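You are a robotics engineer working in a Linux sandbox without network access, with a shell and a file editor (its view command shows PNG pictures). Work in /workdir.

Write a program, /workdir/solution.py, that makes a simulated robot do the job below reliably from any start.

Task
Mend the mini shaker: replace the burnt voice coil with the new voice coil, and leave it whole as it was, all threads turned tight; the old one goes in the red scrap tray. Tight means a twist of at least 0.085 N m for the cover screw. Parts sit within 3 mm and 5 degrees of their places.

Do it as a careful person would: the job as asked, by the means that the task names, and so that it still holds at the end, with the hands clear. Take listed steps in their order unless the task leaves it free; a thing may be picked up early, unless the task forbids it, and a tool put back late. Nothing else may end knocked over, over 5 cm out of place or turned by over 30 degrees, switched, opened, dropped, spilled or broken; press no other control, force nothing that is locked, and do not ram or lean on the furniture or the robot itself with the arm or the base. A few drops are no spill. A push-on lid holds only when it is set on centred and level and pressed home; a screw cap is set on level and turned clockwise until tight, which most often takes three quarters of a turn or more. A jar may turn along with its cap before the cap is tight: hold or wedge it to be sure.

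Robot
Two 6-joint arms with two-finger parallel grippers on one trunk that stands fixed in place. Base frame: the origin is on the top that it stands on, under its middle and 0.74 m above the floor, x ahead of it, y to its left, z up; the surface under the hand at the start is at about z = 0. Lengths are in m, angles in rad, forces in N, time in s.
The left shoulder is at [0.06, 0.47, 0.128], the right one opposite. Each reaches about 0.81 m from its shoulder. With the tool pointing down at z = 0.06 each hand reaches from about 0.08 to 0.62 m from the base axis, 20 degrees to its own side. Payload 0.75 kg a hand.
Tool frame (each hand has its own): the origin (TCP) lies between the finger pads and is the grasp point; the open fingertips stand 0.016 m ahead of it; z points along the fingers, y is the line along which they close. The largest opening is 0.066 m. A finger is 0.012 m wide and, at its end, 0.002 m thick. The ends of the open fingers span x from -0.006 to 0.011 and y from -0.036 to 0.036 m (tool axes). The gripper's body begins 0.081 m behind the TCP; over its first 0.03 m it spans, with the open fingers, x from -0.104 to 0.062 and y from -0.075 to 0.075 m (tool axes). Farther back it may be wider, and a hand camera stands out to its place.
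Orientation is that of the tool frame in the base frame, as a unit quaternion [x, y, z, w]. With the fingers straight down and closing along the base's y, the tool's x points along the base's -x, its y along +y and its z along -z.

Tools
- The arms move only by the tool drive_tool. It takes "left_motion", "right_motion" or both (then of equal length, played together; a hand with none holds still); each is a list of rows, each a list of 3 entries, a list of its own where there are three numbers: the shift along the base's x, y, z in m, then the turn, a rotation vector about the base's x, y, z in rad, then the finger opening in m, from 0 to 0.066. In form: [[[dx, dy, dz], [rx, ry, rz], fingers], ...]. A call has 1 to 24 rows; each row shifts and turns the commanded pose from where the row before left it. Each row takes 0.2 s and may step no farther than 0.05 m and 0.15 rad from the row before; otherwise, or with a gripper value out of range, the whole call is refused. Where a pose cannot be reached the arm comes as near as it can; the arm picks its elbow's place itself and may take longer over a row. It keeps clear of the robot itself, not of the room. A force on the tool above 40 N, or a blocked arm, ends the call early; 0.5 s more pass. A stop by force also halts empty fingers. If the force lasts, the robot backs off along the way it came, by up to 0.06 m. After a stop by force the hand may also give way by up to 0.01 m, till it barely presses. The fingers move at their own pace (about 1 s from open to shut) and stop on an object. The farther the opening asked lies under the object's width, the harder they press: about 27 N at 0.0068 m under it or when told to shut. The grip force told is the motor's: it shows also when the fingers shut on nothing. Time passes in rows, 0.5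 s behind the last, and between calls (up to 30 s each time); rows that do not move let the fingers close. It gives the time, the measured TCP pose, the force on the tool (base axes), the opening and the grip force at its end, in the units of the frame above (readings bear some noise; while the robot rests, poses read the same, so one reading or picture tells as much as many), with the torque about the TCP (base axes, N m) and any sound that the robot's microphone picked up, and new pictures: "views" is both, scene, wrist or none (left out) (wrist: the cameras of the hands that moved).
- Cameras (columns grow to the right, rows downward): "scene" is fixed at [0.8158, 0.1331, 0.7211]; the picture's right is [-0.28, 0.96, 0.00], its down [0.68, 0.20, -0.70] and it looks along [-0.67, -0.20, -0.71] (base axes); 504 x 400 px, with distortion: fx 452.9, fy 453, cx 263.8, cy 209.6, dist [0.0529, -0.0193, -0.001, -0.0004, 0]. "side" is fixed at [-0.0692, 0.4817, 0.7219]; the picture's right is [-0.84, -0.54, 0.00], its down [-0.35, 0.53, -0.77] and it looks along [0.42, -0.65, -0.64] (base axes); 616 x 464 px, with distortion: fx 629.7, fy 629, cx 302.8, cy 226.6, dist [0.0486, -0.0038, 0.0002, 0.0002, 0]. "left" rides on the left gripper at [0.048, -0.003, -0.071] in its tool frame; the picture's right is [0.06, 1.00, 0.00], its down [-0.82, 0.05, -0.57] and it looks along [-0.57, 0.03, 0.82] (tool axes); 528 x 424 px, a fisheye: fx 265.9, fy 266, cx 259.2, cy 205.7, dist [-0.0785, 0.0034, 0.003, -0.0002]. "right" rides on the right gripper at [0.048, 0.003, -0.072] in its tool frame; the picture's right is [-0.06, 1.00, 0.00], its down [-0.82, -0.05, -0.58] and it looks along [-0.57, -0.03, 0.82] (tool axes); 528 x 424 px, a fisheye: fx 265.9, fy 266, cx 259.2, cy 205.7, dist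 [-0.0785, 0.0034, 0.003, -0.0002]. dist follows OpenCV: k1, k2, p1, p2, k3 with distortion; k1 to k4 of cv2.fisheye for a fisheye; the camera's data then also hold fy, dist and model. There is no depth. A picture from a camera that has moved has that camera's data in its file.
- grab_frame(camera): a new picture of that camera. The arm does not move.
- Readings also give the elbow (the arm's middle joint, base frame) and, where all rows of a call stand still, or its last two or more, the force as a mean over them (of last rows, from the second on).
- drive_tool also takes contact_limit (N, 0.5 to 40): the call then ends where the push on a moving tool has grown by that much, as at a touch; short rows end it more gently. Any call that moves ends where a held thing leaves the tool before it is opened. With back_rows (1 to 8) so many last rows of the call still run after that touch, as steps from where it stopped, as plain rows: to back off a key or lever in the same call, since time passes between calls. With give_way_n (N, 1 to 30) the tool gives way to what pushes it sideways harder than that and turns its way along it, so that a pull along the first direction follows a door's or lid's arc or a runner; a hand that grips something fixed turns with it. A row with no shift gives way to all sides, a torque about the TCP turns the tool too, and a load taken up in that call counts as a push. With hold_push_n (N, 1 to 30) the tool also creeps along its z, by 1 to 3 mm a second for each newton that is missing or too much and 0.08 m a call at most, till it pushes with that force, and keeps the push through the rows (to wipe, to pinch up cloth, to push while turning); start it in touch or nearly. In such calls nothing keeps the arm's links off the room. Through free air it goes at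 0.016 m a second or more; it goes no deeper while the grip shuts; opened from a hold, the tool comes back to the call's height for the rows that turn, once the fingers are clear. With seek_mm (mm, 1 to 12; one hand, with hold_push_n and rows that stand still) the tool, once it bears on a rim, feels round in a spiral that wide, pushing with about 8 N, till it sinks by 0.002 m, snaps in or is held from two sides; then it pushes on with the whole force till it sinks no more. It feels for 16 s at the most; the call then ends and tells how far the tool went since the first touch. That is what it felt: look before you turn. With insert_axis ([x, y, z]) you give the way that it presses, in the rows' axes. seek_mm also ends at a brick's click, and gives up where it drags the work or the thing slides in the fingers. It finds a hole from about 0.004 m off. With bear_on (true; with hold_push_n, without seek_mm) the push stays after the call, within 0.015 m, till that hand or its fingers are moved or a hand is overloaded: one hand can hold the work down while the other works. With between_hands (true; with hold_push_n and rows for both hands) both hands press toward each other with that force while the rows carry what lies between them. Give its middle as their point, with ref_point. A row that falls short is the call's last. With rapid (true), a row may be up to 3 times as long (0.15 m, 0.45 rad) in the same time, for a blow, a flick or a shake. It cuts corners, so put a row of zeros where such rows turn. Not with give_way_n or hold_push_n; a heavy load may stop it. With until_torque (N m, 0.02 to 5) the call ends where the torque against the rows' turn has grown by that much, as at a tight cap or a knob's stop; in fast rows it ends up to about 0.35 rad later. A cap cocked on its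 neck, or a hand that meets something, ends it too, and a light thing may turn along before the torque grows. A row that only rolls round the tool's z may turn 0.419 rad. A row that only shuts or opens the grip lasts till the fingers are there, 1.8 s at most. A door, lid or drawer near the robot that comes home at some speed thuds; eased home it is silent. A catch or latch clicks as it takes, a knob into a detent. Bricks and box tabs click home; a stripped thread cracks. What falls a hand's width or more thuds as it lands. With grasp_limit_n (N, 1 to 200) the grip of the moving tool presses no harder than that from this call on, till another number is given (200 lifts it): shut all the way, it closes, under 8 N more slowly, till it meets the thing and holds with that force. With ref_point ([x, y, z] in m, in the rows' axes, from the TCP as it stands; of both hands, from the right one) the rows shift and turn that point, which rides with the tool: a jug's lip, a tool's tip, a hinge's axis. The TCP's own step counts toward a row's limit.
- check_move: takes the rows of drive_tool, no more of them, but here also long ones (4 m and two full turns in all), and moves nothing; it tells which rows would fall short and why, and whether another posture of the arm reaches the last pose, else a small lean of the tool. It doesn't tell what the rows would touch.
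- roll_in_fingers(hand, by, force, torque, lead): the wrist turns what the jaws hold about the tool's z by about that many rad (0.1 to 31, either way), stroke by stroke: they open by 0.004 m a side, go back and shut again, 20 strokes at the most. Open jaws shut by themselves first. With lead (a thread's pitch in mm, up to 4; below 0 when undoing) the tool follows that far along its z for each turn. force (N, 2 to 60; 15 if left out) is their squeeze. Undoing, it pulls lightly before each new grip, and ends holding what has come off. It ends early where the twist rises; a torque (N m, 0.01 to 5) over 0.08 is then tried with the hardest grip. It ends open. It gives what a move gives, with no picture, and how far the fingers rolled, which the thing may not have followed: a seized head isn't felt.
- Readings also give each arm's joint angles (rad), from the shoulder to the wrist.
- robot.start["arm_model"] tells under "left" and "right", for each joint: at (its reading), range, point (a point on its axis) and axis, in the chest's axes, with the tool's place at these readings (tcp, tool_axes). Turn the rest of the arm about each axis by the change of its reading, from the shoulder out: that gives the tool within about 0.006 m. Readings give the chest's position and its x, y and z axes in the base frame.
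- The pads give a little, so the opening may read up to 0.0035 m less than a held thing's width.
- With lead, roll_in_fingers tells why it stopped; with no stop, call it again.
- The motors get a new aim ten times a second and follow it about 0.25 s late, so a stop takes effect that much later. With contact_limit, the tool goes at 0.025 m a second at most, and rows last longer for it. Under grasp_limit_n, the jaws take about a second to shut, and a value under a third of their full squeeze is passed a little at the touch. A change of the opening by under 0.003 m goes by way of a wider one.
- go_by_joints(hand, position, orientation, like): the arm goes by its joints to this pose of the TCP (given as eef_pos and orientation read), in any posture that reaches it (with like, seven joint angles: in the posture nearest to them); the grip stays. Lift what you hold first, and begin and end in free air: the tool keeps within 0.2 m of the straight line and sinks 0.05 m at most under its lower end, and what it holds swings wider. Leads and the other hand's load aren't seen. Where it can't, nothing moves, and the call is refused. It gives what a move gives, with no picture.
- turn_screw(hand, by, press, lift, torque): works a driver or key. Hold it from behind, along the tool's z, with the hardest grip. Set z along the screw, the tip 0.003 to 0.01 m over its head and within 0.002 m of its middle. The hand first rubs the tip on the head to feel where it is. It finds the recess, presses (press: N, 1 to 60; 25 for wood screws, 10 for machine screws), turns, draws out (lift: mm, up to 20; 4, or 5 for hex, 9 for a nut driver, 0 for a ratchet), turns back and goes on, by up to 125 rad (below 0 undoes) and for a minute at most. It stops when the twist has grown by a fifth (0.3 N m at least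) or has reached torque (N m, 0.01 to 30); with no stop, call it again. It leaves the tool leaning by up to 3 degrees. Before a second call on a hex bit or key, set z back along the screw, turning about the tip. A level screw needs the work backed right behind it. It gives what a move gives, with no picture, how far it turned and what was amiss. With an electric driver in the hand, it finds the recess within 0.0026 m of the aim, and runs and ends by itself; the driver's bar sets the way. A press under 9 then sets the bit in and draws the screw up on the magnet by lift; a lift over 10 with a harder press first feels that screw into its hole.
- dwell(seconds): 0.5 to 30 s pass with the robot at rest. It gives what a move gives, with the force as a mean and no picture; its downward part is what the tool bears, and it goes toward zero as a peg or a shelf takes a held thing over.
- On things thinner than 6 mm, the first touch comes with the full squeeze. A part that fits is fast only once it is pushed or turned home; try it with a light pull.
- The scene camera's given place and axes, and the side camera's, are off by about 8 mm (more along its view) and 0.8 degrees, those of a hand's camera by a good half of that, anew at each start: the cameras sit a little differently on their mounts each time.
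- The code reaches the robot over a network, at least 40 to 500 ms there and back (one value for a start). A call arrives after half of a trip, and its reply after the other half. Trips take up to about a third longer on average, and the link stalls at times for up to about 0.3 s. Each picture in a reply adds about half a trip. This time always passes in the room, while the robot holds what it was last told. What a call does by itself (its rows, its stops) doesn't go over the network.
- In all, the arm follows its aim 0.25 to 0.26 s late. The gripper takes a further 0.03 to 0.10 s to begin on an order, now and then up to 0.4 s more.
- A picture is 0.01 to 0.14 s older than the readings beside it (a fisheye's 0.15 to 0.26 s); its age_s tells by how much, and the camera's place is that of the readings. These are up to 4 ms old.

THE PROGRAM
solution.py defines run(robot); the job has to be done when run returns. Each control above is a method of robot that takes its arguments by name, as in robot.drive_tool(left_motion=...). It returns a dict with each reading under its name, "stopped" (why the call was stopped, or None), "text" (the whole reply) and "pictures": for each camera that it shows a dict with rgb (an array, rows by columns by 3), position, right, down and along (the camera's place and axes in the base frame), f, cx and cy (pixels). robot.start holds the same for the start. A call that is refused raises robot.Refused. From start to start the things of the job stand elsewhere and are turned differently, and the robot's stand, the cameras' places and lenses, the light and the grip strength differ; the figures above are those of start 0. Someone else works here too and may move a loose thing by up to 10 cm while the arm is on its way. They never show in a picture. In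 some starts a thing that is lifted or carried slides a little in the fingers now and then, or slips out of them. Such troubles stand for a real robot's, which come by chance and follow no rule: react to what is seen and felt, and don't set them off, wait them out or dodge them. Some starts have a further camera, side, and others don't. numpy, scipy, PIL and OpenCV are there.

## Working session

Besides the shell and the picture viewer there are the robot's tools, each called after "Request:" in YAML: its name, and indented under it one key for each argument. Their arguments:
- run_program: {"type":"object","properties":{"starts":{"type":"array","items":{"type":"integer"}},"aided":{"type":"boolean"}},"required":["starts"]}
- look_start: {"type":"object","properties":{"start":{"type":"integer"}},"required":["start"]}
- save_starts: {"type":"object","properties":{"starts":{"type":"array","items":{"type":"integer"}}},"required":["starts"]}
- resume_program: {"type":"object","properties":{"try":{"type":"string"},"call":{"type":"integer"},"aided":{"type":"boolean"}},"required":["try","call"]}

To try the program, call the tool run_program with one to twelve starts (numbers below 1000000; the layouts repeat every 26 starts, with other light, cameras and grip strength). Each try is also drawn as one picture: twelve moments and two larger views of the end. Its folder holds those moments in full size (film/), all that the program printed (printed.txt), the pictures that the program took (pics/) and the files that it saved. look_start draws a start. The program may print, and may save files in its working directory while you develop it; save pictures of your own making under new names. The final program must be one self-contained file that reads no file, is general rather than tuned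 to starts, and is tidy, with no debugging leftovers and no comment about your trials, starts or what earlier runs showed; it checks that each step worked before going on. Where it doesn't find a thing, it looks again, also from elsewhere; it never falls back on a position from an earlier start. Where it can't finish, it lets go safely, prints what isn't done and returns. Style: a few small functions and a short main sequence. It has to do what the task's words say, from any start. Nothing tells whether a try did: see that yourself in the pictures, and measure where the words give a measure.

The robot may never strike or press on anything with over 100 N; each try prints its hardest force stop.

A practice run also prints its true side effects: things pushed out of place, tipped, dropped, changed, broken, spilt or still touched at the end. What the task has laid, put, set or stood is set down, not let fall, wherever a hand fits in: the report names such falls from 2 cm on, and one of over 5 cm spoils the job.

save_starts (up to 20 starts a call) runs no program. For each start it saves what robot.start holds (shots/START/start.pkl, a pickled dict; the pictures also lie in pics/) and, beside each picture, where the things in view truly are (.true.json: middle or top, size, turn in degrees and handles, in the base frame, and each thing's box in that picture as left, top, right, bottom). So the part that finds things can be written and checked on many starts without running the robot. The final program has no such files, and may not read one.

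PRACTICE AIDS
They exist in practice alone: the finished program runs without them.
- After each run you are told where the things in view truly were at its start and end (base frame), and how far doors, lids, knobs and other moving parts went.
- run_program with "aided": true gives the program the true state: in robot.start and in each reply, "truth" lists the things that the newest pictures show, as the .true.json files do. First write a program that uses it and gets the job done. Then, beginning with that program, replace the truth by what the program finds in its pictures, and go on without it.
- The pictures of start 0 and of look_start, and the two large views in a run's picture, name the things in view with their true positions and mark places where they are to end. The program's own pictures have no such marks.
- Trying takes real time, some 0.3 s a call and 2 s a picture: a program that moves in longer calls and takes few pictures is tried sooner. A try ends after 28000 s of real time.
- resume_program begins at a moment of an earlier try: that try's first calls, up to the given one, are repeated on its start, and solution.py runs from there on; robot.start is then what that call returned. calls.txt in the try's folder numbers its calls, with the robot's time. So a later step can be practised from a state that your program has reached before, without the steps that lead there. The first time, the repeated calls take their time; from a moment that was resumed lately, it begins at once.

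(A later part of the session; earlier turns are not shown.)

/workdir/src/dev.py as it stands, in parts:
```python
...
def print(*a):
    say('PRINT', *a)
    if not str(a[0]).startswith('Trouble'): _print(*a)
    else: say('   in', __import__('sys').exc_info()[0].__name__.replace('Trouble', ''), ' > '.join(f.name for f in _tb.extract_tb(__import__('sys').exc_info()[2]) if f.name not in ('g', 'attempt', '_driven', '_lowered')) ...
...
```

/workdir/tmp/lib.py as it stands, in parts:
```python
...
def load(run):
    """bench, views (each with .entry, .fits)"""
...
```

```bash
cd /workdir; cat src/carry.py; cat src/main.py
```

```text
# ---------------------------------------------------------------- carrying

LIFT, HOVER = 0.052, 0.035  # straight up by these, any part is clear of its seat, and the fingers of any part
FACET = np.pi / 4  # the fingers sit firmest on the cover's boss and the ring's hub at multiples of this from their axes
SWINGS = FACET * np.array([0, 1, -1, 2, -2, 3, -3, 4])
PITCHES = np.arange(8, -6, -1) / 10
SPIRAL = np.array([rot(UP * 2.4 * k) @ [0.0005 * np.sqrt(k) * (k > 1), 0, 0] for k in range(10)])


def bearing(frame):
    """The yaw of a thing at frame; of a lying one, the way that its foot points."""
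    return np.arctan2(-frame[1, 2], -frame[0, 2]) if lies(frame) else yaw_of(frame)


def gripping(thing, frame, swing, pitch):
    """The tool's pose in which the fingers have the thing at frame, turned by swing from its bearing."""
    tool = hanging(apply(frame, UP * thing.pinch), bearing(frame) + swing, pitch) @ pose(-PAD)
    return raised(tool, max(thing.bottom(frame) - apply(tool, FINGER)[:, 2].min(), 0))


def workable(bench, hand, thing, tool, stretch=STRETCH):
    """Whether the hand can come down to that pose, with its fingers open for the thing."""
    return thing.pitches[0] < pitch_of(tool) < thing.pitches[1] and hand.reaches(tool, stretch=stretch) \
        and hand.reaches(raised(tool, LIFT)) and bench.clear(raised(tool, 0.004), thing)


def grasps(hand, thing, frame):
    """The swings at which the fingers fit the thing at frame, the handiest first."""
    if lies(frame):
        return 0.0, np.pi
    swing = hand.heading(frame[:3, 3]) - yaw_of(frame)
    return swing - (wrap(swing, FACET) if thing.period else 0.0) + SWINGS


def plan(bench, thing, start, goal, keep_yaw):
    """The hand, its swing and pitch for taking the thing from start to goal, and the thing's pose there; or None.

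    A lying thing that has to end upright is taken with the tool tipped towards its foot, and brought with it tipped back.
    """
    best = thing.scoop if lies(start) and not lies(goal) else 0.0
    pitches = sorted(PITCHES, key=lambda pitch: abs(pitch - best) + (pitch < 0 and not lies(start)))
    ends = [apply(frame, UP * thing.middle) for frame in (start, goal)]
    hands = sorted(bench.hands, key=lambda hand: max(map(hand.distance, ends)))
    for (stretch, pitch), hand in product(chain(product([FIRM], pitches[:5]), product([STRETCH], pitches)), hands):
        for swing in grasps(hand, thing, start):
            tool = gripping(thing, start, swing, pitch)
            if workable(bench, hand, thing, tool, stretch):
                hold = inv(tool) @ start
                tool = goal @ inv(hold)
                for tool in [tool] if keep_yaw else [facing(tool, ends[1], yaw) for yaw in hand.heading(ends[1]) + SWINGS]:
                    if workable(bench, hand, thing, tool, stretch):
                        return hand, swing, pitch, tool @ hold
    return None


def within_reach(bench, thing):
    return plan(bench, thing, thing.at, thing.at, True) is not None


def holds(hand, thing):
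    return hand.width > max(thing.width - 0.004, 0.002)


def check_hold(bench, hand):
    """Looks at how the held thing sits in the fingers, which may all but hide a screw. Gives that picture."""
    thing, view = bench.held(hand), hand.look()
    for wider, sunk in ((1, 0), (3, 0), (2, 0.007), (2, 0.014), (0.3, 0)):
        if holds(hand, thing) and (bench.track(view, thing, wider * SLID, hand.at[:3, :3], sunk) or thing in bench.screws):
            return view
    raise Trouble(f"the {thing.name} has slipped in the fingers")


def check_aim(bench, hand, base, spread):
    """Looks at the held thing, and at the base that it is bound for."""
    view = check_hold(bench, hand)
    if base and not bench.track(view, base, spread):
        raise Trouble(f"the {base.name} has been moved")


def pick(bench, hand, thing, tool):
    """Takes the thing and lifts it clear; tool gives the hand's pose for wherever the thing is."""
    bench.go(hand, raised(tool(), HOVER), thing.opening)
    if not bench.track(hand.look(), thing.carrier or thing):
        raise Trouble(f"the {thing.name} has been moved")
    hand.move(raised(tool(), 0.004), 0.01)
    hand.settle(hand.arched(tool(), 0.004 * lies(thing.at)), 0.001, 0.0012)
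    if lies(thing.at):
        hand.lower(tool())
        hand.relax()
    if not -0.003 < hand.open_to(0.0) - thing.width < 0.005:
        raise Trouble(f"the fingers missed the {thing.name}")
    thing.set(thing.at, hand)
    thing.local[1, 3] -= apply(thing.local, UP * thing.pinch)[1]
    taken, hand.pitch = hand.at, pitch_of(hand.at)
    hand.move(raised(taken, 0.02), 0.004, free=False, wiggle=False)
    if holds(hand, thing):
        hand.move(raised(taken, LIFT), 0.01)
    check_hold(bench, hand)


def hover(bench, hand, base, aim):
    """Brings the held thing over the base, following that if it has been moved. aim gives the hand's pose."""
    for _ in range(3):
        bench.go(hand, aim())
        view = check_hold(bench, hand)
        if base is None or bench.track(view, base):
            return
        bench.seek(base, chain([view], bench.views(bench.nearest(base))))
    raise Trouble(f"the {base.name} doesn't show under the hand")


def astray(thing, place):
    """How far the thing's middle is from where it is in that place."""
    return thing.point() - apply(place.at, UP * thing.middle)


def sink(bench, thing, place):
    """Lowers the held thing onto its place. Where it is held up, it is lifted and tried a little aside.

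    The key's holder shows only from some way back, and is only as far off as the key's tip finds it to be.
    """
    hand, base, snug = thing.carrier, place.carrier, place.carrier in (bench.shaker, bench.holder)
    aim = lambda height, aside=np.zeros(3): pose(aside + UP * height) @ place.at @ inv(thing.local)
    shows, gate = base is not bench.holder, thing.gate if snug else 0.001
    hover(bench, hand, base, lambda: aim(LIFT) if shows else aim(gate) @ pose(-HOVER * UP))
    for aside in SPIRAL * (1 if shows else 1.6):
        hand.move(aim(gate + 0.006, aside), 0.01)
        if shows:
            check_aim(bench, hand, base, CLOSE)
        hand.settle(hand.arched(aim(gate, aside), 0.003), 0.0004 if snug else 0.002, 0.0015)
        hand.lower(aim(0, aside))
        hand.relax()
        check_aim(bench, hand, base if shows else None, CLOSE)
        gate = min(gate, left := astray(thing, place)[2])
        if left < (0.008 if base is not bench.shaker else 0.005 if thing in bench.screws else 0.0025):
            return
        if not shows and abs(left - thing.gate) < 0.005:
            base.set(along_sight(base.at, base.point(), hand.at @ hand.mount, left - thing.gate))
    raise Trouble(f"the {thing.name} won't go into its place")


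def release(bench, hand):
    """Lets go of what is held and draws the hand back: up, or out from under the key's handle."""
    thing = bench.held(hand)
    thing.set(thing.at)
    hand.relax(thing.opening)
    hand.move(hand.at @ pose(-HOVER * UP) if thing.pinch == SHAFT[0] else raised(hand.at, HOVER), 0.01)


def put(bench, thing, place):
    hand = thing.carrier
    sink(bench, thing, place)
    release(bench, hand)
    view = hand.look()
    if not (bench.track(view, thing) and sits(bench, view, thing, place)):
        raise Trouble(f"the {thing.name} doesn't sit right")


def sits(bench, view, thing, place):
    """Whether the thing, just seen in that picture, is in its place; in the shaker it rides on that from now on."""
    base = place.carrier
    if np.linalg.norm(astray(thing, place)) > 0.08 or (base in (bench.shaker, bench.tray) and not bench.track(view, base)):
        return False
    miss = astray(thing, place)
    if base is not bench.shaker:
        return np.hypot(*miss[:2]) < 0.04 and abs(miss[2]) < 0.025
    if np.linalg.norm(miss) > 0.0025 or tilt_of(thing.at) > 0.06 or (thing.period and abs(gap(thing.at, place.at)[5]) > 0.06):
        return False
    thing.local, thing.carrier = place.local, base
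    return True


def free_spots(bench, thing, hands):
    """Points of bare mat, with room for the thing and within reach of all these hands; the nearest first."""
    away = lambda point: np.linalg.norm(GROUND[..., :2] - point[:2], axis=-1)
    room = ndimage.distance_transform_edt(bench.bare) * 0.005
    for other in bench.around(thing):
        room = np.minimum(room, away(other.point()) - other.radius - 0.02)
    room -= max(thing.radius, 0.03)
    cost = away(thing.point()) + 4 * np.maximum(0.035 - room, 0)
    for hand in hands:
        cost += 3 * np.maximum(np.abs(away(hand.chain.shoulder) - 0.39) - 0.13, 0)
    cost[(room < 0.005) | (np.abs(GROUND[..., :2] - [0.28, 0]) > [0.14, 0.46]).any(-1)] = np.inf
    for _ in range(30):
        if np.isfinite(cost).any():
            point = GROUND.reshape(-1, 3)[cost.argmin()]
            cost[away(point) < 0.04] = np.inf
            yield point


def set_down(bench, hand):
    """Sets what is held on bare mat by feel, the way up that it was taken or has since swung to."""
    thing, view = bench.held(hand), hand.look()
    swung = [turned(thing.at, thing.point(thing.pinch), angle * hand.at[:3, 1]) for angle in np.linspace(-1.6, 1.6, 9)]
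    frame, share = max((bench.fit(view, thing, frame, 3 * SLID, hand.at[:3, :3]) for frame in swung), key=lambda fit: fit[1])
    if share > SURE:
        thing.set(frame, hand)
    for spot, swing in product(free_spots(bench, thing, [hand]), SWINGS):
        tool = hanging(spot, hand.heading(spot) + swing, hand.pitch)
        tool = pose(spot - apply(tool @ thing.local, UP * thing.middle)) @ tool
        tool = raised(tool, -min(thing.bottom(tool @ thing.local), apply(tool, FINGER)[:, 2].min()))
        if workable(bench, hand, thing, tool):
            bench.go(hand, raised(tool, LIFT))
            hand.lower(raised(tool, -0.01))
            return release(bench, hand)
    raise Trouble(f"there is no room for the {thing.name}")


def transfer(bench, thing, place, keep_yaw=False):
    """Takes the thing to its place with one hand. Gives False if neither hand can."""
    way, planned = plan(bench, thing, thing.at, place.at, keep_yaw), thing.at
    if way is None:
        return False
    hand, swing, pitch, goal = way
    place.set(goal, place.carrier)
    for wanted in filter(None, (place.carrier, thing.carrier or thing)):
        bench.find(wanted, hand)
    if np.abs(apply(thing.at, thing.skin) - apply(planned, thing.skin)).max() > 0.015:
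        raise Trouble(f"the {thing.name} has been moved")
    pick(bench, hand, thing, lambda: gripping(thing, thing.at, swing, pitch))
    put(bench, thing, place)
    return True


def park(bench, thing):
    """Sets the thing aside on the mat."""
    spots = free_spots(bench, thing, bench.nearest(thing)[:1])
    if not any(transfer(bench, thing, Placed(pose(spot) @ thing.stance)) for spot in spots):
        raise Trouble(f"there is no room for the {thing.name}")


def lay_out(bench, thing, goal, keep_yaw):
    """Sets the thing on the mat so that a hand can take it on to goal, even if it should shift a little."""
    if not within_reach(bench, thing):
        raise Trouble(f"the fingers can't get at the {thing.name}")
    hands = bench.nearest(thing)[:1] + [min(bench.hands, key=lambda hand: hand.distance(goal[:3, 3]))]
    for spot, yaw in product(free_spots(bench, thing, hands), hands[1].heading(goal[:3, 3]) + SWINGS):
        frames = [upright(spot, yaw + slip) @ thing.stance for slip in (0, 0.2, -0.2)]
        onward = all(plan(bench, thing, frame, goal, keep_yaw) for frame in frames)
        if onward and transfer(bench, thing, Placed(frames[0]), True):
            return
    raise Trouble(f"there is no room for the {thing.name}")


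def take_off(bench, thing):
    """Sees to it that the part is out of the shaker and on the mat."""
    if thing.carrier is None:
        bench.find(thing)
    if thing.bottom(thing.at) > 0.02:
        park(bench, thing)


def bring(bench, thing, base, offset=(0, 0, 0)):
    """Puts the thing into its seat or into the tray; by way of the mat, if no hand can do so at once."""
    if base.at is None:
        bench.find(base)
    keep_yaw = thing in (bench.cover, bench.ring)
    for _ in range(4):
        view = None if thing.carrier else bench.find(thing)
        place = Placed(raised(thing.stance, 0.004) if base is bench.tray else pose(offset), base)
        if (view and sits(bench, view, thing, place)) or transfer(bench, thing, place, keep_yaw):
            return
        lay_out(bench, thing, place.at, keep_yaw)
    raise Trouble(f"the {thing.name} can't be brought to the {base.name}")


def recover(bench):
    """After a mishap, takes the busy hand up into free air, and has it set down all but a well-held key."""
    hand = bench.busy
    thing = bench.held(hand)
    if thing and not holds(hand, thing):
        thing.set(thing.at)
    if not bench.held(hand):
        with suppress(Trouble):  # the robot may tell of a lost hold only now
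            hand.relax(min(hand.width + 0.01, WIDE) if hand.width > 0.003 else None)
    hand.move(hand.leaning(raised(hand.at, LIFT if hand.at[2, 3] < 0.18 else 0.0)), 0.01, free=False)
    hand.jump(hand.q + hand.sag)
    if bench.held(hand) and thing.pinch != HANDLE[0]:
        set_down(bench, hand)


# ---------------------------------------------------------------- the job

TRIES = 8


def attempt(bench, step, *things):
    """Tries a step till it has worked. Gives whether it has."""
    for tries in range(TRIES):
        try:
            if tries and bench.busy:
                recover(bench)
            step(bench, *things)
            return True
        except Exception as trouble:
            print(f"Trouble: {trouble}.")
    return False


def withdraw(bench):
    """Takes the busy hand to its rest; a key that it still holds is laid on the mat first."""
    if hand := bench.busy:
        recover(bench)
        if bench.key.carrier:
            hand.pitch = -0.4
            set_down(bench, hand)
        bench.rest(hand)


def run(robot):
    bench = Bench(robot)
    first, second = bench.screws
    steps = [("finding the shaker", Bench.wake),
             ("looking over the bench", Bench.survey, bench.key, bench.tray, bench.new_coil),
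             ("undoing the first screw", undo, first),
             ("undoing the second screw", undo, second),
             ("taking the cover off", take_off, bench.cover),
             ("taking the flexure ring out", take_off, bench.ring),
             ("scrapping the burnt coil", bring, bench.old_coil, bench.tray),
             ("fitting the new coil", bring, bench.new_coil, bench.shaker),
             ("fitting the flexure ring", bring, bench.ring, bench.shaker),
             ("fitting the cover", bring, bench.cover, bench.shaker),
             ("running the first screw in", run_in, first),
             ("running the second screw in", run_in, second),
             ("tightening the first screw", tighten, first),
             ("tightening the second screw", tighten, second),
             ("putting the key back", return_key)]
    while steps and attempt(bench, *steps[0][1:]):
        steps.pop(0)
    if len(steps) > 1 and bench.key.carrier:
        attempt(bench, return_key)
    attempt(bench, withdraw)
    print("Not done: " + ", ".join(step[0] for step in steps) + "." if steps else "The shaker is mended.")
```

```bash
cd /workdir; grep -E "PRINT|   in |STEP 1[0-4]|SWING|tap_key|TIP" runs/058_start167/say.txt | cut -c1-150 | tail -70
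```

```text
[491 719] STEP 10 run_in
[576 850] STEP 11 run_in
[660 975] STEP 12 g
[687 1024] TIP [ 0.3 -0.3 -0.9]
[742 1098] tap_key -> True
[751 1113] SWING [0.08 0.  ] from [ 0.7  0.7 -1.2] to [ 3.1  0.6 -3.1] 
[768 1136] TIP [ 0.9 -0.2 -1.9]
[771 1140] PRINT Trouble: a place is out of the right hand's reach.
[771 1140]    in  tighten > go > move
[785 1156] TIP [ 0.6 -0.3 -1.6]
[788 1161] PRINT Trouble: a place is out of the right hand's reach.
[788 1161]    in  tighten > go > move
[801 1176] TIP [ 0.8 -0.4 -1.8]
[828 1213] tap_key -> True
[829 1214] SWING [0.72 0.  ] from [ 0.7 -1.6 -0.6] to [-1.3 -5.2  0.7] 
[830 1216] PRINT Trouble: a place is out of the right hand's reach.
[830 1216]    in  tighten > move
[843 1230] TIP [ 0.8 -0.  -1.8]
[846 1235] PRINT Trouble: a place is out of the right hand's reach.
[846 1235]    in  tighten > go > move
[862 1253] TIP [ 0.8  0.1 -1.9]
[865 1258] PRINT Trouble: a place is out of the right hand's reach.
[865 1258]    in  tighten > go > move
[881 1276] TIP [ 1.7 -0.1 -2.7]
[884 1281] PRINT Trouble: a place is out of the right hand's reach.
[884 1281]    in  tighten > go > move
[901 1301] TIP [ 0.5 -0.  -2. ]
[904 1306] PRINT Trouble: a place is out of the right hand's reach.
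[904 1306]    in  tighten > go > move
[920 1325] TIP [ 1.2 -0.4 -2.1]
[923 1330] PRINT Trouble: a place is out of the right hand's reach.
[923 1330]    in  tighten > go > move
[923 1330] STEP 13 return_key
[953 1374] STEP 14 withdraw
[1002 1453] PRINT Not done: tightening the first screw, tightening the second screw, putting the key back.
```

```bash
cd /workdir; cat tmp/around.py; python3 tmp/around.py tmp/a200.png 058_start200:283:297 2>&1 | tail -3; sed -n 280,296p runs/058_start200/calls.txt | cut -c1-260
```

```text
# around.py out run:from:to[:step] ... : the program's pictures between these calls
import sys,glob,os,cv2,numpy as np
ims=[]
for a in sys.argv[2:]:
    run,lo,hi,*st=a.split(':'); d='/workdir/runs/'+run
    calls=[l.split() for l in open(d+'/calls.txt')]; grabs=[(int(c[0]),c[1]) for c in calls if c[-1]=='grab_frame']
    pics=sorted((p for p in glob.glob(d+'/pics/*.png') if not os.path.basename(p).startswith('000')),key=lambda p:int(os.path.basename(p).split('_')[0]))
    assert len(pics)==len(grabs),(len(pics),len(grabs))
    for (n,t),p in [x for x in zip(grabs,pics) if int(lo)<=x[0][0]<=int(hi)][::int(st[0]) if st else 1]:
        im=cv2.imread(p)[30:330,90:430].copy(); cv2.putText(im,f'{run[-3:]} #{n} {t}s',(4,16),0,.55,(0,255,255),2); ims.append(im)
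W=4 if len(ims)<=16 else 5
while len(ims)%W: ims.append(np.zeros_like(ims[0]))
cv2.imwrite(sys.argv[1],np.vstack([np.hstack(ims[i:i+W]) for i in range(0,len(ims),W)])); print(len(ims))
4
280 524.8 s drive_tool
281 525.1 s grab_frame
282 527.3 s drive_tool
283 529.0 s drive_tool
284 529.3 s grab_frame
285 531.6 s drive_tool
286 533.2 s drive_tool
287 534.6 s drive_tool
288 536.0 s drive_tool
289 538.0 s drive_tool
290 540.4 s drive_tool
291 540.6 s grab_frame
292 542.3 s drive_tool
293 543.7 s drive_tool
294 546.3 s drive_tool
295 547.3 s go_by_joints
296 547.6 s grab_frame
```

```bash
cd /workdir; cat src/hand.py
```

```text
# ---------------------------------------------------------------- one hand

WIDE = 0.066
FIRM, STRETCH = 0.565, 0.602  # how far the wrist is taken from the shoulder for fine work, and at most
BENT, STRAIGHT = 0.3, 0.12  # how far the wrist is kept bent in plans, and at least; a straight one can't be steered
FINGER = np.array([[.03, .05, -.028], [.01718, .0212, -.0285], [.00853, .00033, .01647], [-.00131, -.00008, .01544],
                   [-.02719, .00722, -.05456]])  # a shut finger's outline as the camera sees it, in the tool frame
GIRTH = np.array([[-.0165, -.002, .009, .003], [.028, -.018, .018, .022],
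                  [.06, -.028, .03, .045]])  # a finger, so far behind the TCP: its least x, most x and thickness
BOXES = np.array([[[-.03, -.075, -.095], [.03, .075, -.06]], [[-.104, -.028, -.15], [.03, .028, -.081]],
                  [[0, -.02, -.1], [.065, .02, -.058]]])  # the fingers' rail, the wrist with its bracket, and the camera
BULK = np.vstack([FINGER[2:4]] + [[x, 0, z] for box in BOXES for x in box[:, 0] for z in box[:, 2]])
PAD = np.array([0.003, 0.0, 0.009])  # the point between the pads that is put on a thing
TIPS = np.array([0.0033, 0.0, 0.016])
SHOULDER, ROLL = np.eye(6)[[1, 5]]
NOISE = np.repeat([0.03, 3.0], 3)  # the variance of a pose's reading, over that of a joint's
TOUCH = 6.0  # a push that the joints' friction alone seldom shows
PLAY = np.array([0.001, 0.0115, 0.006, 0.0, 0.0, 0.0])  # half the joints' dead bands


class Trouble(Exception):
    pass


class Hand:
    """An arm with its camera. Poses are true ones: the readings, corrected by what the camera has seen."""

    def __init__(self, robot, side):
        self.robot, self.side = robot, side
        self.chain = Chain(robot.start, side)
        self.offsets, self.fix = np.zeros(6), np.eye(4)
        self.wrist = apply(inv(self.chain.tool), self.chain.points[4])
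        self.sag, self.play, self.grip = np.zeros(6), PLAY, WIDE
        self.pitch = 0.0  # the tool's, when it last took a thing
        self.barred = []  # poses in which the robot's own body has been in the way
        self.read(robot.start)
        self.command = self.chain.forward(self.q)
        self.mount = self.told_mount = inv(self.command) @ View(robot.start["pictures"][side]).frame
        self.mounts = []  # what each picture says of the mount, until the hand is calibrated

    def read(self, reply):
        self.width = reply[self.side + "_gripper_width"]
        self.q = np.array(reply[self.side + "_joint angles"])[self.chain.used]
        tool, jacobian = self.chain.jacobian(self.q)
        self.push = reply[self.side + "_contact_force"][2]  # upward
        self.twist = -tool[:3, 2] @ reply[self.side + "_wrist_torque"]  # against a clockwise turn
        told = pose(reply[self.side + "_eef_pos"], Rotation.from_quat(reply[self.side + "_orientation"]).as_matrix())
        self.q += jacobian.T @ np.linalg.solve(jacobian @ jacobian.T + np.diag(NOISE), gap(told, tool))
        return reply

    @property
    def at(self):
        return self.fix @ self.chain.forward(self.q + self.offsets)

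    @property
    def slack(self):
        """How far each joint's command is ahead of the joint, its sag aside."""
        return self.chain.inverse(self.command, self.q) - self.q - self.sag

    def heading(self, point):
        return np.arctan2(*(np.asarray(point) - self.chain.shoulder)[1::-1])

    def outward(self, point):
        """The axis about which the fingers swing away from the shoulder there."""
        return rot(UP * self.heading(point)) @ [0, -1, 0]

    def distance(self, point):
        return np.hypot(*(np.asarray(point) - self.chain.shoulder)[:2])

    def joints_for(self, target, seed=None, stretch=STRETCH, bend=STRAIGHT):
        """The joint readings at which the tool is truly at target, or None if it can't get there."""
        target = inv(self.fix) @ target
        if np.linalg.norm(apply(target, self.wrist) - self.chain.shoulder) > stretch:
            return None
        if seed is None:
            seed = np.array([self.heading(target[:3, 3]) * self.chain.axes[0, 2], 0.3, 1.1, 0.0, 1.6, 0.0])
        q = self.chain.inverse(target, seed + self.offsets)
        if np.abs(gap(target, self.chain.forward(q))).max() > 1e-5 or q[4] < bend:
            return None
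        q = wrap(q - self.offsets)
        return q if (q > self.chain.limits[:, 0] + 0.04).all() and (q < self.chain.limits[:, 1] - 0.04).all() else None

    def reaches(self, *targets, stretch=STRETCH):
        return all(self.joints_for(target, None, stretch, BENT) is not None for target in targets) and not any(
            (np.abs(gap(*pair)) < np.repeat([0.03, 0.15], 3)).all() for pair in product(targets, self.barred))

    def leaning(self, target, pivot=None, stretch=STRETCH):
        """Target, leant outward about pivot as little as the arm needs to get there; None if that is too much."""
        pivot = target[:3, 3] if pivot is None else pivot
        leant = (turned(target, pivot, self.outward(pivot) * lean) for lean in np.arange(0, 0.8, 0.025))
        return next((frame for frame in leant if self.reaches(raised(frame, 0.004), frame, stretch=stretch)), None)

    def jump(self, q):
        """Goes by the joints, which also makes the commanded pose a known one."""
        target = self.chain.forward(q)
        self.read(self.robot.go_by_joints(hand=self.side, position=target[:3, 3].tolist(), like=np.insert(q, 2, 0.0).tolist(),
                                          orientation=Rotation.from_matrix(target[:3, :3]).as_quat().tolist()))
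        self.command = target

    def drive(self, steps, grip=None, **options):
        self.grip = self.grip if grip is None else grip
        rows = [[step[:3].tolist(), step[3:].tolist(), float(self.grip)] for step in steps]
        reply = self.read(self.robot.drive_tool(**{self.side + "_motion": rows}, **options))
        if reply["stopped"] or "out of reach" in reply["text"]:
            self.command = self.chain.forward(self.q + self.sag)
            self.barred += [self.at] * ("the robot's body" in reply["text"])
            raise Trouble(f"the {self.side} hand was {reply['stopped'] or 'at the end of its reach'}")
        for step in steps:
            self.command = nudge(self.command, step)

    def send(self, aims, grip=None, **options):
        """Commands the joints along aims."""
        frames = [self.command] + [self.chain.forward(q + self.sag) for q in aims]
        self.drive([gap(after, before) for before, after in zip(frames, frames[1:])], grip, **options)

    def roll(self, angle, **options):
        """Rolls the tool round the middle of the fingertips, which the wrist keeps in its place."""
        aims, count = [self.q + self.slack], int(np.ceil(abs(angle) / 0.41))
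        place = apply(self.chain.forward(aims[0]), TIPS)
        for _ in range(count):
            q = aims[-1] + ROLL * self.chain.handed * angle / count
            tool, points, axes = self.chain.links(q)
            tips = apply(tool, TIPS)
            q[3:5] += np.linalg.lstsq(np.cross(axes, tips - points)[3:5].T, place - tips, rcond=None)[0]
            aims.append(q)
        self.send(aims[1:], rapid=True, **options)

    def open_to(self, grip):
        self.drive([np.zeros(6)], grip)
        return self.width

    def move(self, target, stride=0.03, grip=None, free=True, wiggle=True):
        """A straight move, with each joint's dead band taken up first. Through free air, it learns the joints' sag."""
        goal = None if target is None else self.joints_for(target)
        if goal is None:
            raise Trouble(f"a place is out of the {self.side} hand's reach")
        begin, roll = self.at, ROLL * (goal - self.q)
        whole = gap(self.fix @ self.chain.forward(goal - roll + self.offsets), begin)
        count = int(1 + max(np.linalg.norm(whole[:3]) / stride, (np.linalg.norm(whole[3:]) + abs(roll[5])) / 0.11))
        path, aims, slack = [self.q], [], self.slack
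        for k in range(1, count + 1):
            q = self.joints_for(nudge(begin, whole * k / count), path[-1] - roll * (k - 1) / count)
            path.append(path[-1] + (goal - path[-1]) / (count + 1 - k) if q is None else q + roll * k / count)
            change = path[-1] - path[-2]
            moving = np.abs(change) > 0.0006 / count
            slack = np.where(moving, np.sign(change) * self.play, np.clip(slack, -self.play, self.play))
            aims += [path[0] + slack] * (k == 1) + [path[-1] + slack]
        aims += [aims[-1] + 0.03 * ROLL, aims[-1]] * wiggle
        for first in range(0, len(aims), 24):
            self.send(aims[first:first + 24], grip)
        if free and self.push > 2 * TOUCH:
            raise Trouble(f"the {self.side} hand has met something")
        if free:
            self.learn(self.q - path[0], slack)

    def learn(self, change, slack):
        """Puts the dead bands right after a move: a long one shifts them, a short one only the edge that it met."""
        moved = (np.sign(change) == np.sign(slack)) & (np.abs(change) > 0.003)
        side = np.sign(np.where(moved, slack, self.slack))
        error = self.slack - np.where(moved, slack, np.clip(self.slack, -self.play, self.play))
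        if np.abs(change[1:3]).max() > 0.1:
            self.sag = self.sag + error
        else:
            self.sag, self.play = self.sag + error / 2, np.clip(self.play + side * error / 2, 0, 2 * PLAY)

    def relax(self, grip=None):
        self.send([self.q], grip)

    def trim(self, target):
        """Takes out a small sideways miss with the wrist alone, whose joints have next to no dead band."""
        weight = np.array([1, 1, 0.1, 0.02, 0.02, 0.02])
        jacobian = self.chain.jacobian(self.q + self.offsets)[1][:, 3:] * weight[:, None]
        aim = self.q + np.r_[0, 0, 0, np.linalg.lstsq(jacobian, gap(target, self.at) * weight, rcond=None)[0]]
        self.send([aim, aim + 0.03 * ROLL, aim])
        self.sag[3:] += self.slack[3:]

    def settle(self, target, aside=0.0004, height=0.001, tries=7):
        for _ in range(tries):
            miss = gap(target, self.at)
            if abs(miss[2]) > height or np.hypot(*miss[:2]) > 0.003 or np.linalg.norm(miss[3:]) > 0.02:
                self.move(target, 0.01)
            elif np.hypot(*miss[:2]) > aside or np.abs(self.slack).max() > 0.005:
                self.trim(target)
            else:
                break

    def arched(self, target, height):
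        """Target, raised by the shoulder joint alone."""
        point = target[:3, 3]
        return turned(target, self.chain.shoulder, self.outward(point) * height / self.distance(point))

    def lower(self, target):
        """Sinks towards target in short steps, till it is held up or is well past.

        The first steps are made by the shoulder joint alone, which keeps the line best.
        """
        left = lambda: self.at[2, 3] - target[2, 3]
        begin, lever = self.q, self.chain.jacobian(self.q)[1][2, 1]
        top = height = left()
        while left() > -0.002 and left() - height < (0.0015 if self.push > TOUCH else 0.009):
            height = min(height, left()) - 0.002
            if top - left() < 0.006:
                aim = begin + SHOULDER * ((height - top) / lever - np.sign(lever) * self.play)
                self.send([aim, aim + 0.03 * ROLL, aim])
            else:
                self.move(raised(target, height), free=False)

    def fingers(self, opening=None):
        """The two fingers' outlines in the tool frame."""
        half = FINGER + [0, (self.width if opening is None else opening) / 2, 0]
        return [half * [1, sign, 1] for sign in (-1, 1)]

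    def look(self):
        view = View(self.robot.grab_frame(camera=self.side)["pictures"][self.side])
        if self.mounts is not None:
            self.mounts.append(self.find_mount(view))
            self.mount = max(self.mounts, key=lambda found: found[1])[0]
        return self.mask(view)

    def mask(self, view):
        """Gives the picture its true pose, and marks what the fingers hide."""
        view.frame = self.at @ self.mount
        cover = np.zeros(view.hidden.shape, np.uint8)
        for finger, edge in zip(self.fingers(), (-99, 999)):
            line = np.vstack([np.linspace(a, b, 8) for a, b in zip(finger, finger[1:])])
            line = view.pixels(apply(inv(self.mount), line))
            corners = np.vstack([line, [line[-1, 0], 999], [edge, 999], [edge, line[0, 1]]])
            cv2.fillPoly(cover, [np.round(corners).astype(np.int32)], 1)
        view.hidden |= ndimage.binary_dilation(cover, iterations=2)
        return view

    def find_mount(self, view):
        """Where the camera truly sits on the hand, from the open fingers' edges; and the share of them found."""
        runs = [(1, 0.15, 0.92, 14), (2, 0.18, 0.82, 10), (3, 0.04, 0.7, 18)]
        points, along = [], []
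        for finger, sign in zip(self.fingers(), (-1, 1)):
            for k, begin, end, count in runs:
                points.append(finger[k] + np.linspace(begin, end, count)[:, None] * (finger[k + 1] - finger[k]))
                along.append(np.tile(sign * unit(finger[k + 1] - finger[k]), (count, 1)))
        points, along, step = np.vstack(points), np.vstack(along), np.zeros(6)
        seen = lambda step, points: view.pixels(apply(inv(nudge(self.told_mount, step)), points))
        for reach in (32, 20, 12, 6, 3, 2):
            pixels = seen(step, points)
            normals = unit(seen(step, points + 1e-4 * along) - pixels)[:, ::-1] * [1, -1]
            offset, strength = find_edges(view, pixels, normals, np.full((len(points), 3), -0.4), reach)
            misfit = lambda step: np.r_[(((seen(step, points) - pixels) * normals).sum(1) - offset) * (strength > 0.4),
                                        step / np.repeat([0.004, 0.005], 3) * 0.15]
            result = least_squares(misfit, step, loss="cauchy", f_scale=max(0.4, reach / 5), x_scale=1e-3)
            step = result.x
        return nudge(self.told_mount, step), np.mean((strength > 0.4) & (np.abs(result.fun[:-6]) < 0.7))

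    def calibrate(self, sightings, anchor):
        """Finds the joints' offsets from sightings (joint readings, pose in the camera's axes) of one level thing.

        With an anchor, the hand's poses are then reckoned so that the thing stands there. Gives the thing's pose.
        """
        middle, sightings = pose(UP * 0.06), [(q, self.mount @ seen) for q, seen in sightings]
        spot = lambda values: upright([values[6], values[7], 0], values[8])

        def misfit(values):
            misses = [gap(self.chain.forward(q + values[:6]) @ seen @ middle, spot(values) @ middle) for q, seen in sightings]
            return np.r_[(misses / np.repeat([0.0007, 0.006], 3)).ravel(), values[:6] / 0.03]

        first = self.chain.forward(sightings[0][0]) @ sightings[0][1]
        values = least_squares(misfit, np.r_[self.offsets, first[:2, 3], yaw_of(first)], loss="soft_l1", x_scale=0.01).x
        self.offsets = values[:6]
        self.fix = np.eye(4) if anchor is None else anchor @ inv(spot(values))
        return self.fix @ spot(values)
```

View /workdir/tmp/a200.png

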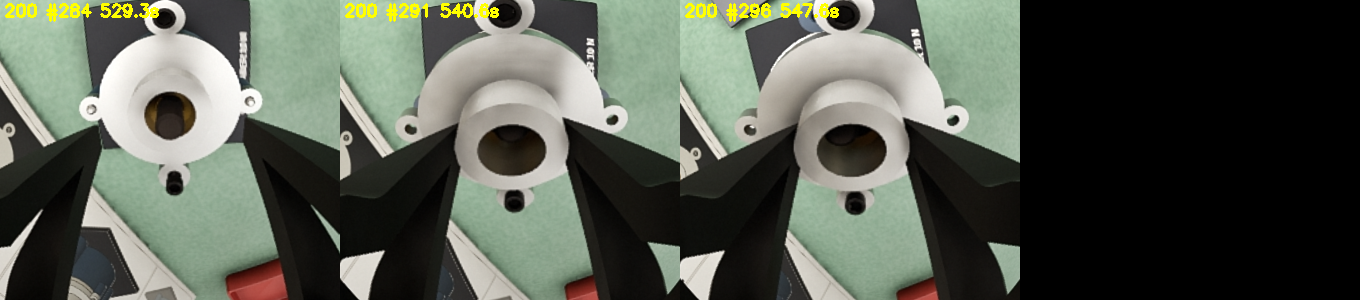

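```bash
cd /workdir; python3 tmp/around.py tmp/b200.png 058_start200:180:276 2>&1 | tail -3; sed -n 1,400p runs/058_start200/say.txt | sed -n '130,212p' | grep -vE "fit shaker" | cut -c1-130 | tail -62
```

```text
16
[154 290]   fit cover screw 0.59 at [410.8 -90.8  73.3] yaw 68 tilt 0.1 moved [ 0.1 -0.1  2.1  0.   0.  -0. ]
[154 290]   fit cover screw 0.82 at [410.7 -90.8  75.3] yaw 68 tilt 0.1 moved [ 0.1 -0.1  2.2  0.   0.  -0. ]
[154 290]   fit cover screw 0.82 at [410.7 -90.8  75.4] yaw 68 tilt 0.1 moved [ 0.1 -0.1  0.2  0.   0.  -0. ]
[154 290] gauge cover screw -> 0.005174907652552548
[161 303]   fit cover screw 0.77 at [411.1 -90.9  72. ] yaw 68 tilt 0.1 moved [ 0.1 -0.   0.9  0.   0.  -0. ]
[161 303]   fit cover screw 0.87 at [411.2 -91.   76.1] yaw 68 tilt 0.1 moved [ 0.2 -0.1  3.1  0.   0.  -0. ]
[161 303]   fit cover screw 0.87 at [411.2 -91.   76.2] yaw 68 tilt 0.1 moved [ 0.2 -0.1  1.1  0.   0.  -0. ]
[161 303] gauge cover screw -> 0.006063784716045914
[169 318]   fit cover screw 0.69 at [410.8 -90.7  72. ] yaw 68 tilt 0.1 moved [ 0.1  0.   0.7 -0.   0.  -0. ]
[169 318]   fit cover screw 0.87 at [410.7 -90.8  76.7] yaw 68 tilt 0.1 moved [ 0.   0.   3.4 -0.   0.   0. ]
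[169 318]   fit cover screw 0.87 at [410.7 -90.8  76.8] yaw 68 tilt 0.1 moved [-0.  -0.   1.5  0.  -0.   0. ]
[169 318] gauge cover screw -> 0.006439599934168411
[176 332] KEPT 3 176
[176 332] STEP 3 undo
[185 348]   fit cover screw 1.00 at [ 376.2 -171.5   70.6] yaw 68 tilt 0.3 moved [-0.   0.1 -1.1 -0.   0.   0. ]
[185 348]   fit cover screw 1.00 at [ 376.3 -171.4   70.6] yaw 68 tilt 0.3 moved [-0.   0.1 -3.  -0.   0.   0. ]
[185 348]   fit cover screw 1.00 at [ 376.3 -171.4   70.7] yaw 68 tilt 0.3 moved [ 0.   0.2 -4.9 -0.   0.   0. ]
[185 348] gauge cover screw -> -0.00011860080964056635
[193 363]   fit cover screw 0.95 at [ 376.4 -171.6   71.4] yaw 68 tilt 0.3 moved [ 0.1  0.1 -0.2 -0.  -0.   0. ]
[193 363]   fit cover screw 0.95 at [ 376.4 -171.5   71.5] yaw 68 tilt 0.3 moved [ 0.1  0.1 -2.1 -0.  -0.   0. ]
[193 363]   fit cover screw 0.95 at [ 376.4 -171.5   71.6] yaw 68 tilt 0.3 moved [ 0.1  0.2 -4.  -0.  -0.   0. ]
[193 363] gauge cover screw -> 0.0008061576687993653
[200 376]   fit cover screw 0.87 at [ 376.4 -171.3   72.3] yaw 68 tilt 0.3 moved [-0.1  0.1  0.6 -0.  -0.  -0. ]
[200 376]   fit cover screw 0.86 at [ 376.4 -171.2   72.4] yaw 68 tilt 0.3 moved [-0.   0.1 -1.3 -0.  -0.   0. ]
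[200 376]   fit cover screw 0.86 at [ 376.4 -171.2   72.5] yaw 68 tilt 0.3 moved [-0.   0.2 -3.2 -0.  -0.   0. ]
[200 376] gauge cover screw -> 0.0016480875274436707
[207 389]   fit cover screw 0.94 at [ 376.4 -171.7   72.3] yaw 68 tilt 0.3 moved [ 0.   0.   0.8 -0.  -0.  -0. ]
[207 389]   fit cover screw 0.94 at [ 376.4 -171.6   72.5] yaw 68 tilt 0.3 moved [ 0.   0.1 -1.  -0.  -0.  -0. ]
[207 389]   fit cover screw 0.95 at [ 376.4 -171.6   72.7] yaw 68 tilt 0.3 moved [ 0.   0.1 -2.8 -0.  -0.   0. ]
[207 389] gauge cover screw -> 0.0022180082586660986
[217 406]   fit cover screw 0.83 at [ 376.3 -171.5   72.9] yaw 68 tilt 0.3 moved [ 0.   0.1  1.3 -0.  -0.  -0. ]
[217 406]   fit cover screw 0.79 at [ 376.3 -171.5   73.9] yaw 68 tilt 0.3 moved [ 0.   0.1  0.3 -0.  -0.   0. ]
[217 406]   fit cover screw 0.79 at [ 376.3 -171.4   74. ] yaw 68 tilt 0.3 moved [ 0.   0.1 -1.6 -0.  -0.   0. ]
[217 406] gauge cover screw -> 0.002251162323584723
[225 420]   fit cover screw 0.84 at [ 376.5 -171.4   72.1] yaw 68 tilt 0.3 moved [-0.  -0.   0.6 -0.  -0.  -0. ]
[225 420]   fit cover screw 0.81 at [ 376.5 -171.4   74.5] yaw 68 tilt 0.3 moved [ 0.   0.1  1.1 -0.  -0.  -0. ]
[225 420]   fit cover screw 0.81 at [ 376.5 -171.4   74.6] yaw 68 tilt 0.3 moved [ 0.   0.1 -0.9 -0.  -0.   0. ]
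[225 420] gauge cover screw -> 0.0016303733903679407
[232 433]   fit cover screw 0.78 at [ 376.2 -171.5   73. ] yaw 68 tilt 0.3 moved [-0.   0.1  1.3 -0.  -0.  -0. ]
[232 433]   fit cover screw 0.78 at [ 376.2 -171.4   75.5] yaw 68 tilt 0.3 moved [ 0.   0.1  1.9 -0.  -0.  -0. ]
[232 433]   fit cover screw 0.78 at [ 376.3 -171.4   75.6] yaw 68 tilt 0.3 moved [ 0.   0.1 -0.  -0.  -0.  -0. ]
[232 433] gauge cover screw -> 0.002348693723566383
[241 450]   fit cover screw 0.67 at [ 376.2 -171.5   72.6] yaw 68 tilt 0.3 moved [-0.   0.1  1.1 -0.  -0.  -0. ]
[241 450]   fit cover screw 0.87 at [ 376.2 -171.5   76.4] yaw 68 tilt 0.3 moved [-0.   0.1  2.8 -0.  -0.   0. ]
[241 450]   fit cover screw 0.87 at [ 376.2 -171.5   76.4] yaw 68 tilt 0.3 moved [-0.   0.1  0.8 -0.   0.   0. ]
[241 450] gauge cover screw -> 0.005776442833462327
[249 464]   fit cover screw 0.80 at [ 376.5 -171.4   72.6] yaw 68 tilt 0.4 moved [-0.   0.1  1.  -0.  -0.   0. ]
[249 464]   fit cover screw 0.78 at [ 376.5 -171.3   75.9] yaw 68 tilt 0.4 moved [-0.   0.1  2.4 -0.  -0.   0. ]
[249 464]   fit cover screw 0.80 at [ 376.5 -171.3   76. ] yaw 68 tilt 0.4 moved [ 0.   0.1  0.4 -0.  -0.   0. ]
[249 464] gauge cover screw -> 0.00202917570021062
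[256 477]   fit cover screw 0.69 at [ 376.2 -171.4   72.6] yaw 68 tilt 0.3 moved [-0.2  0.1  0.9 -0.  -0.  -0. ]
[256 477]   fit cover screw 0.87 at [ 376.2 -171.3   76.8] yaw 68 tilt 0.3 moved [-0.2  0.1  3.1 -0.  -0.  -0. ]
[256 477]   fit cover screw 0.87 at [ 376.2 -171.3   76.9] yaw 68 tilt 0.3 moved [-0.2  0.1  1.2 -0.  -0.  -0. ]
[256 477] gauge cover screw -> 0.0060857189019582775
[263 490]   fit cover screw 0.83 at [ 376.4 -171.5   72.9] yaw 68 tilt 0.3 moved [-0.2  0.1  1.1 -0.  -0.  -0. ]
[263 490]   fit cover screw 0.80 at [ 376.4 -171.5   76.5] yaw 68 tilt 0.3 moved [-0.2  0.1  2.7 -0.  -0.  -0. ]
[263 490]   fit cover screw 0.82 at [ 376.4 -171.5   76.5] yaw 68 tilt 0.3 moved [-0.2  0.2  0.8 -0.  -0.  -0. ]
[263 490] gauge cover screw -> 0.00213202462618987
[271 504]   fit cover screw 0.78 at [ 376.6 -171.6   72.6] yaw 68 tilt 0.3 moved [ 0.1  0.   1.  -0.   0.   0. ]
[271 504]   fit cover screw 0.82 at [ 376.6 -171.6   76.1] yaw 68 tilt 0.3 moved [ 0.2  0.   2.4 -0.   0.   0. ]
[271 504]   fit cover screw 0.82 at [ 376.6 -171.6   76.1] yaw 68 tilt 0.3 moved [ 0.2  0.1  0.5 -0.   0.   0. ]
[271 504] gauge cover screw -> 0.005448901165859532
```

```bash
cd /workdir; cat tmp/tight.py | head -30; python3 - <<'E'
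import pickle,numpy as np
L=pickle.load(open('runs/058_start200/log.pkl','rb'))
print(type(L),len(L)); 
e=L[150]; print(type(e), e if not isinstance(e,(tuple,list,dict)) else [type(x) for x in (e.values() if isinstance(e,dict) else e)])
E
diff old7/screws.py src/screws.py; diff old6/screws.py old7/screws.py
```

```text
import pickle,sys,re,glob,numpy as np
for d in sorted(glob.glob('/workdir/runs/%s_start*'%sys.argv[1])):
    L=pickle.load(open(d+'/log.pkl','rb')); say=open(d+'/say.txt').read()
    marks=[(int(m[1]),m[2]) for m in re.finditer(r'\[(\d+) \d+\] (STEP 1[234]|SWING \[.*?\]|CHECK \w+|PRINT Trouble.*)',say)]
    ph=[]; b0=None
    for e in L:
        T=e.get('reply',{}).get('truth')
        if not T: continue
        body=[t for t in T if t['name']=='mini shaker body' and 'centre' in t]; sc=[t for t in T if t['name']=='cover screw' and 'centre' in t]
        if not body: continue
        b=body[0]; y=np.radians(b['yaw']); r={}
        for s in sc:
            side=np.sign((np.array(s['centre'])-b['centre'])[:2]@[np.cos(y),np.sin(y)]); r[int(side)]=round((s['yaw']-b['yaw'])%360)
        ph.append((e['n'],r))
    def state(n,after):
        out={}
        for k,r in (ph if not after else ph[::-1]):
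            if (k<=n if not after else k>=n): out.update(r)
        return out.get(1),out.get(-1)
    print(d[-3:])
    first=[n for n,m in marks if m=='STEP 12'][0]
    for n,m in marks:
        if m.startswith('PRINT'): print('    ',n,m[6:90])
        elif m=='STEP 12': print('   ',n,'after fingers',state(n,True))
        elif m.startswith('SWING'): print('   ',n,m,state(n,True))
        elif m=='CHECK begins': print('   ',n,'after key    ',state(n,False))
        elif m=='CHECK ends': print('   ',n,'after check  ',state(n,False))
<class 'list'> 1294
<class 'dict'> [<class 'str'>, <class 'int'>, <class 'str'>, <class 'numpy.ndarray'>, <class 'numpy.ndarray'>, <class 'float'>, <class 'list'>]
68,70c68,70
< def spin(bench, screw, angle, near_end, spare):
<     """Strokes the screw round till its height has been near the end for so many spare strokes. Gives the hand."""
<     hand = approach(bench, screw)
---
> def undo(bench, screw):
>     """Strokes the screw out till it stands off its thread, with some strokes to spare."""
>     hand, spare = approach(bench, screw), 3
72,73c72,73
<         spare -= near_end(gauge(bench, hand, screw))
<         stroke(hand, screw, angle)
---
>         spare -= gauge(bench, hand, screw) > FREE - 0.001
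>         stroke(hand, screw, -STROKE)
75,81c75,76
<             return hand
<     raise Trouble("a cover screw doesn't follow the fingers")
< 
< 
< def undo(bench, screw):
<     hand = spin(bench, screw, -STROKE, lambda height: height > FREE - 0.001, 3)
<     hand.move(raised(hand.at, HOVER), 0.01)
---
>             return hand.move(raised(hand.at, HOVER), 0.01)
>     raise Trouble("a cover screw won't come out")
105,117c100,107
<     """Runs the screw down till it sinks no more. At its seat, the fingers may roll off its head."""
<     try:
<         hand = spin(bench, screw, STROKE, lambda height: height < DOWN, 2)
<         while rise(screw) - gauge(bench, hand, screw) > STILL:
<             stroke(hand, screw, STROKE)
<         screw.local[2, 3] = 0.0
<         hand.move(raised(hand.at, HOVER), 0.01)
<     except Missing:
<         recover(bench)
<         fetch(bench, screw)
<         raise
<     except Trouble:
<         if rise(screw) > DOWN:
---
>     """Strokes the screw down till it sinks no more. At its seat the fingers may roll off its head; they then come afresh."""
>     hand, heights = approach(bench, screw), [FREE, FREE]
>     for _ in range(STROKES):
>         try:
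>             heights.append(gauge(bench, hand, screw))
>         except Missing:
>             recover(bench)
>             fetch(bench, screw)
119c109,117
<         recover(bench)
---
>         if max(heights[-3:]) < DOWN and heights[-2] - heights[-1] < STILL:
>             screw.local[2, 3] = max(heights[-1] / 2, 0.0)
>             return hand.move(raised(hand.at, HOVER), 0.01)
>         try:
>             stroke(hand, screw, STROKE)
>         except Trouble:
>             recover(bench)
>             hand = approach(bench, screw)
>     raise Trouble("a cover screw won't go in")
6a7
> STILL = 0.0004  # half of what a stroke sinks a screw that runs free
68c69
<     """Strokes the screw round till its height has been near the end for so many spare strokes."""
---
>     """Strokes the screw round till its height has been near the end for so many spare strokes. Gives the hand."""
74c75
<             return hand.move(raised(hand.at, HOVER), 0.01)
---
>             return hand
79c80,81
<     spin(bench, screw, -STROKE, lambda height: height > FREE - 0.001, 3)
---
>     hand = spin(bench, screw, -STROKE, lambda height: height > FREE - 0.001, 3)
>     hand.move(raised(hand.at, HOVER), 0.01)
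103c105
<     """Runs the screw down to its seat, where the fingers may roll off its head."""
---
>     """Runs the screw down till it sinks no more. At its seat, the fingers may roll off its head."""
105c107,111
<         spin(bench, screw, STROKE, lambda height: height < DOWN, 2)
---
>         hand = spin(bench, screw, STROKE, lambda height: height < DOWN, 2)
>         while rise(screw) - gauge(bench, hand, screw) > STILL:
>             stroke(hand, screw, STROKE)
>         screw.local[2, 3] = 0.0
>         hand.move(raised(hand.at, HOVER), 0.01)
```

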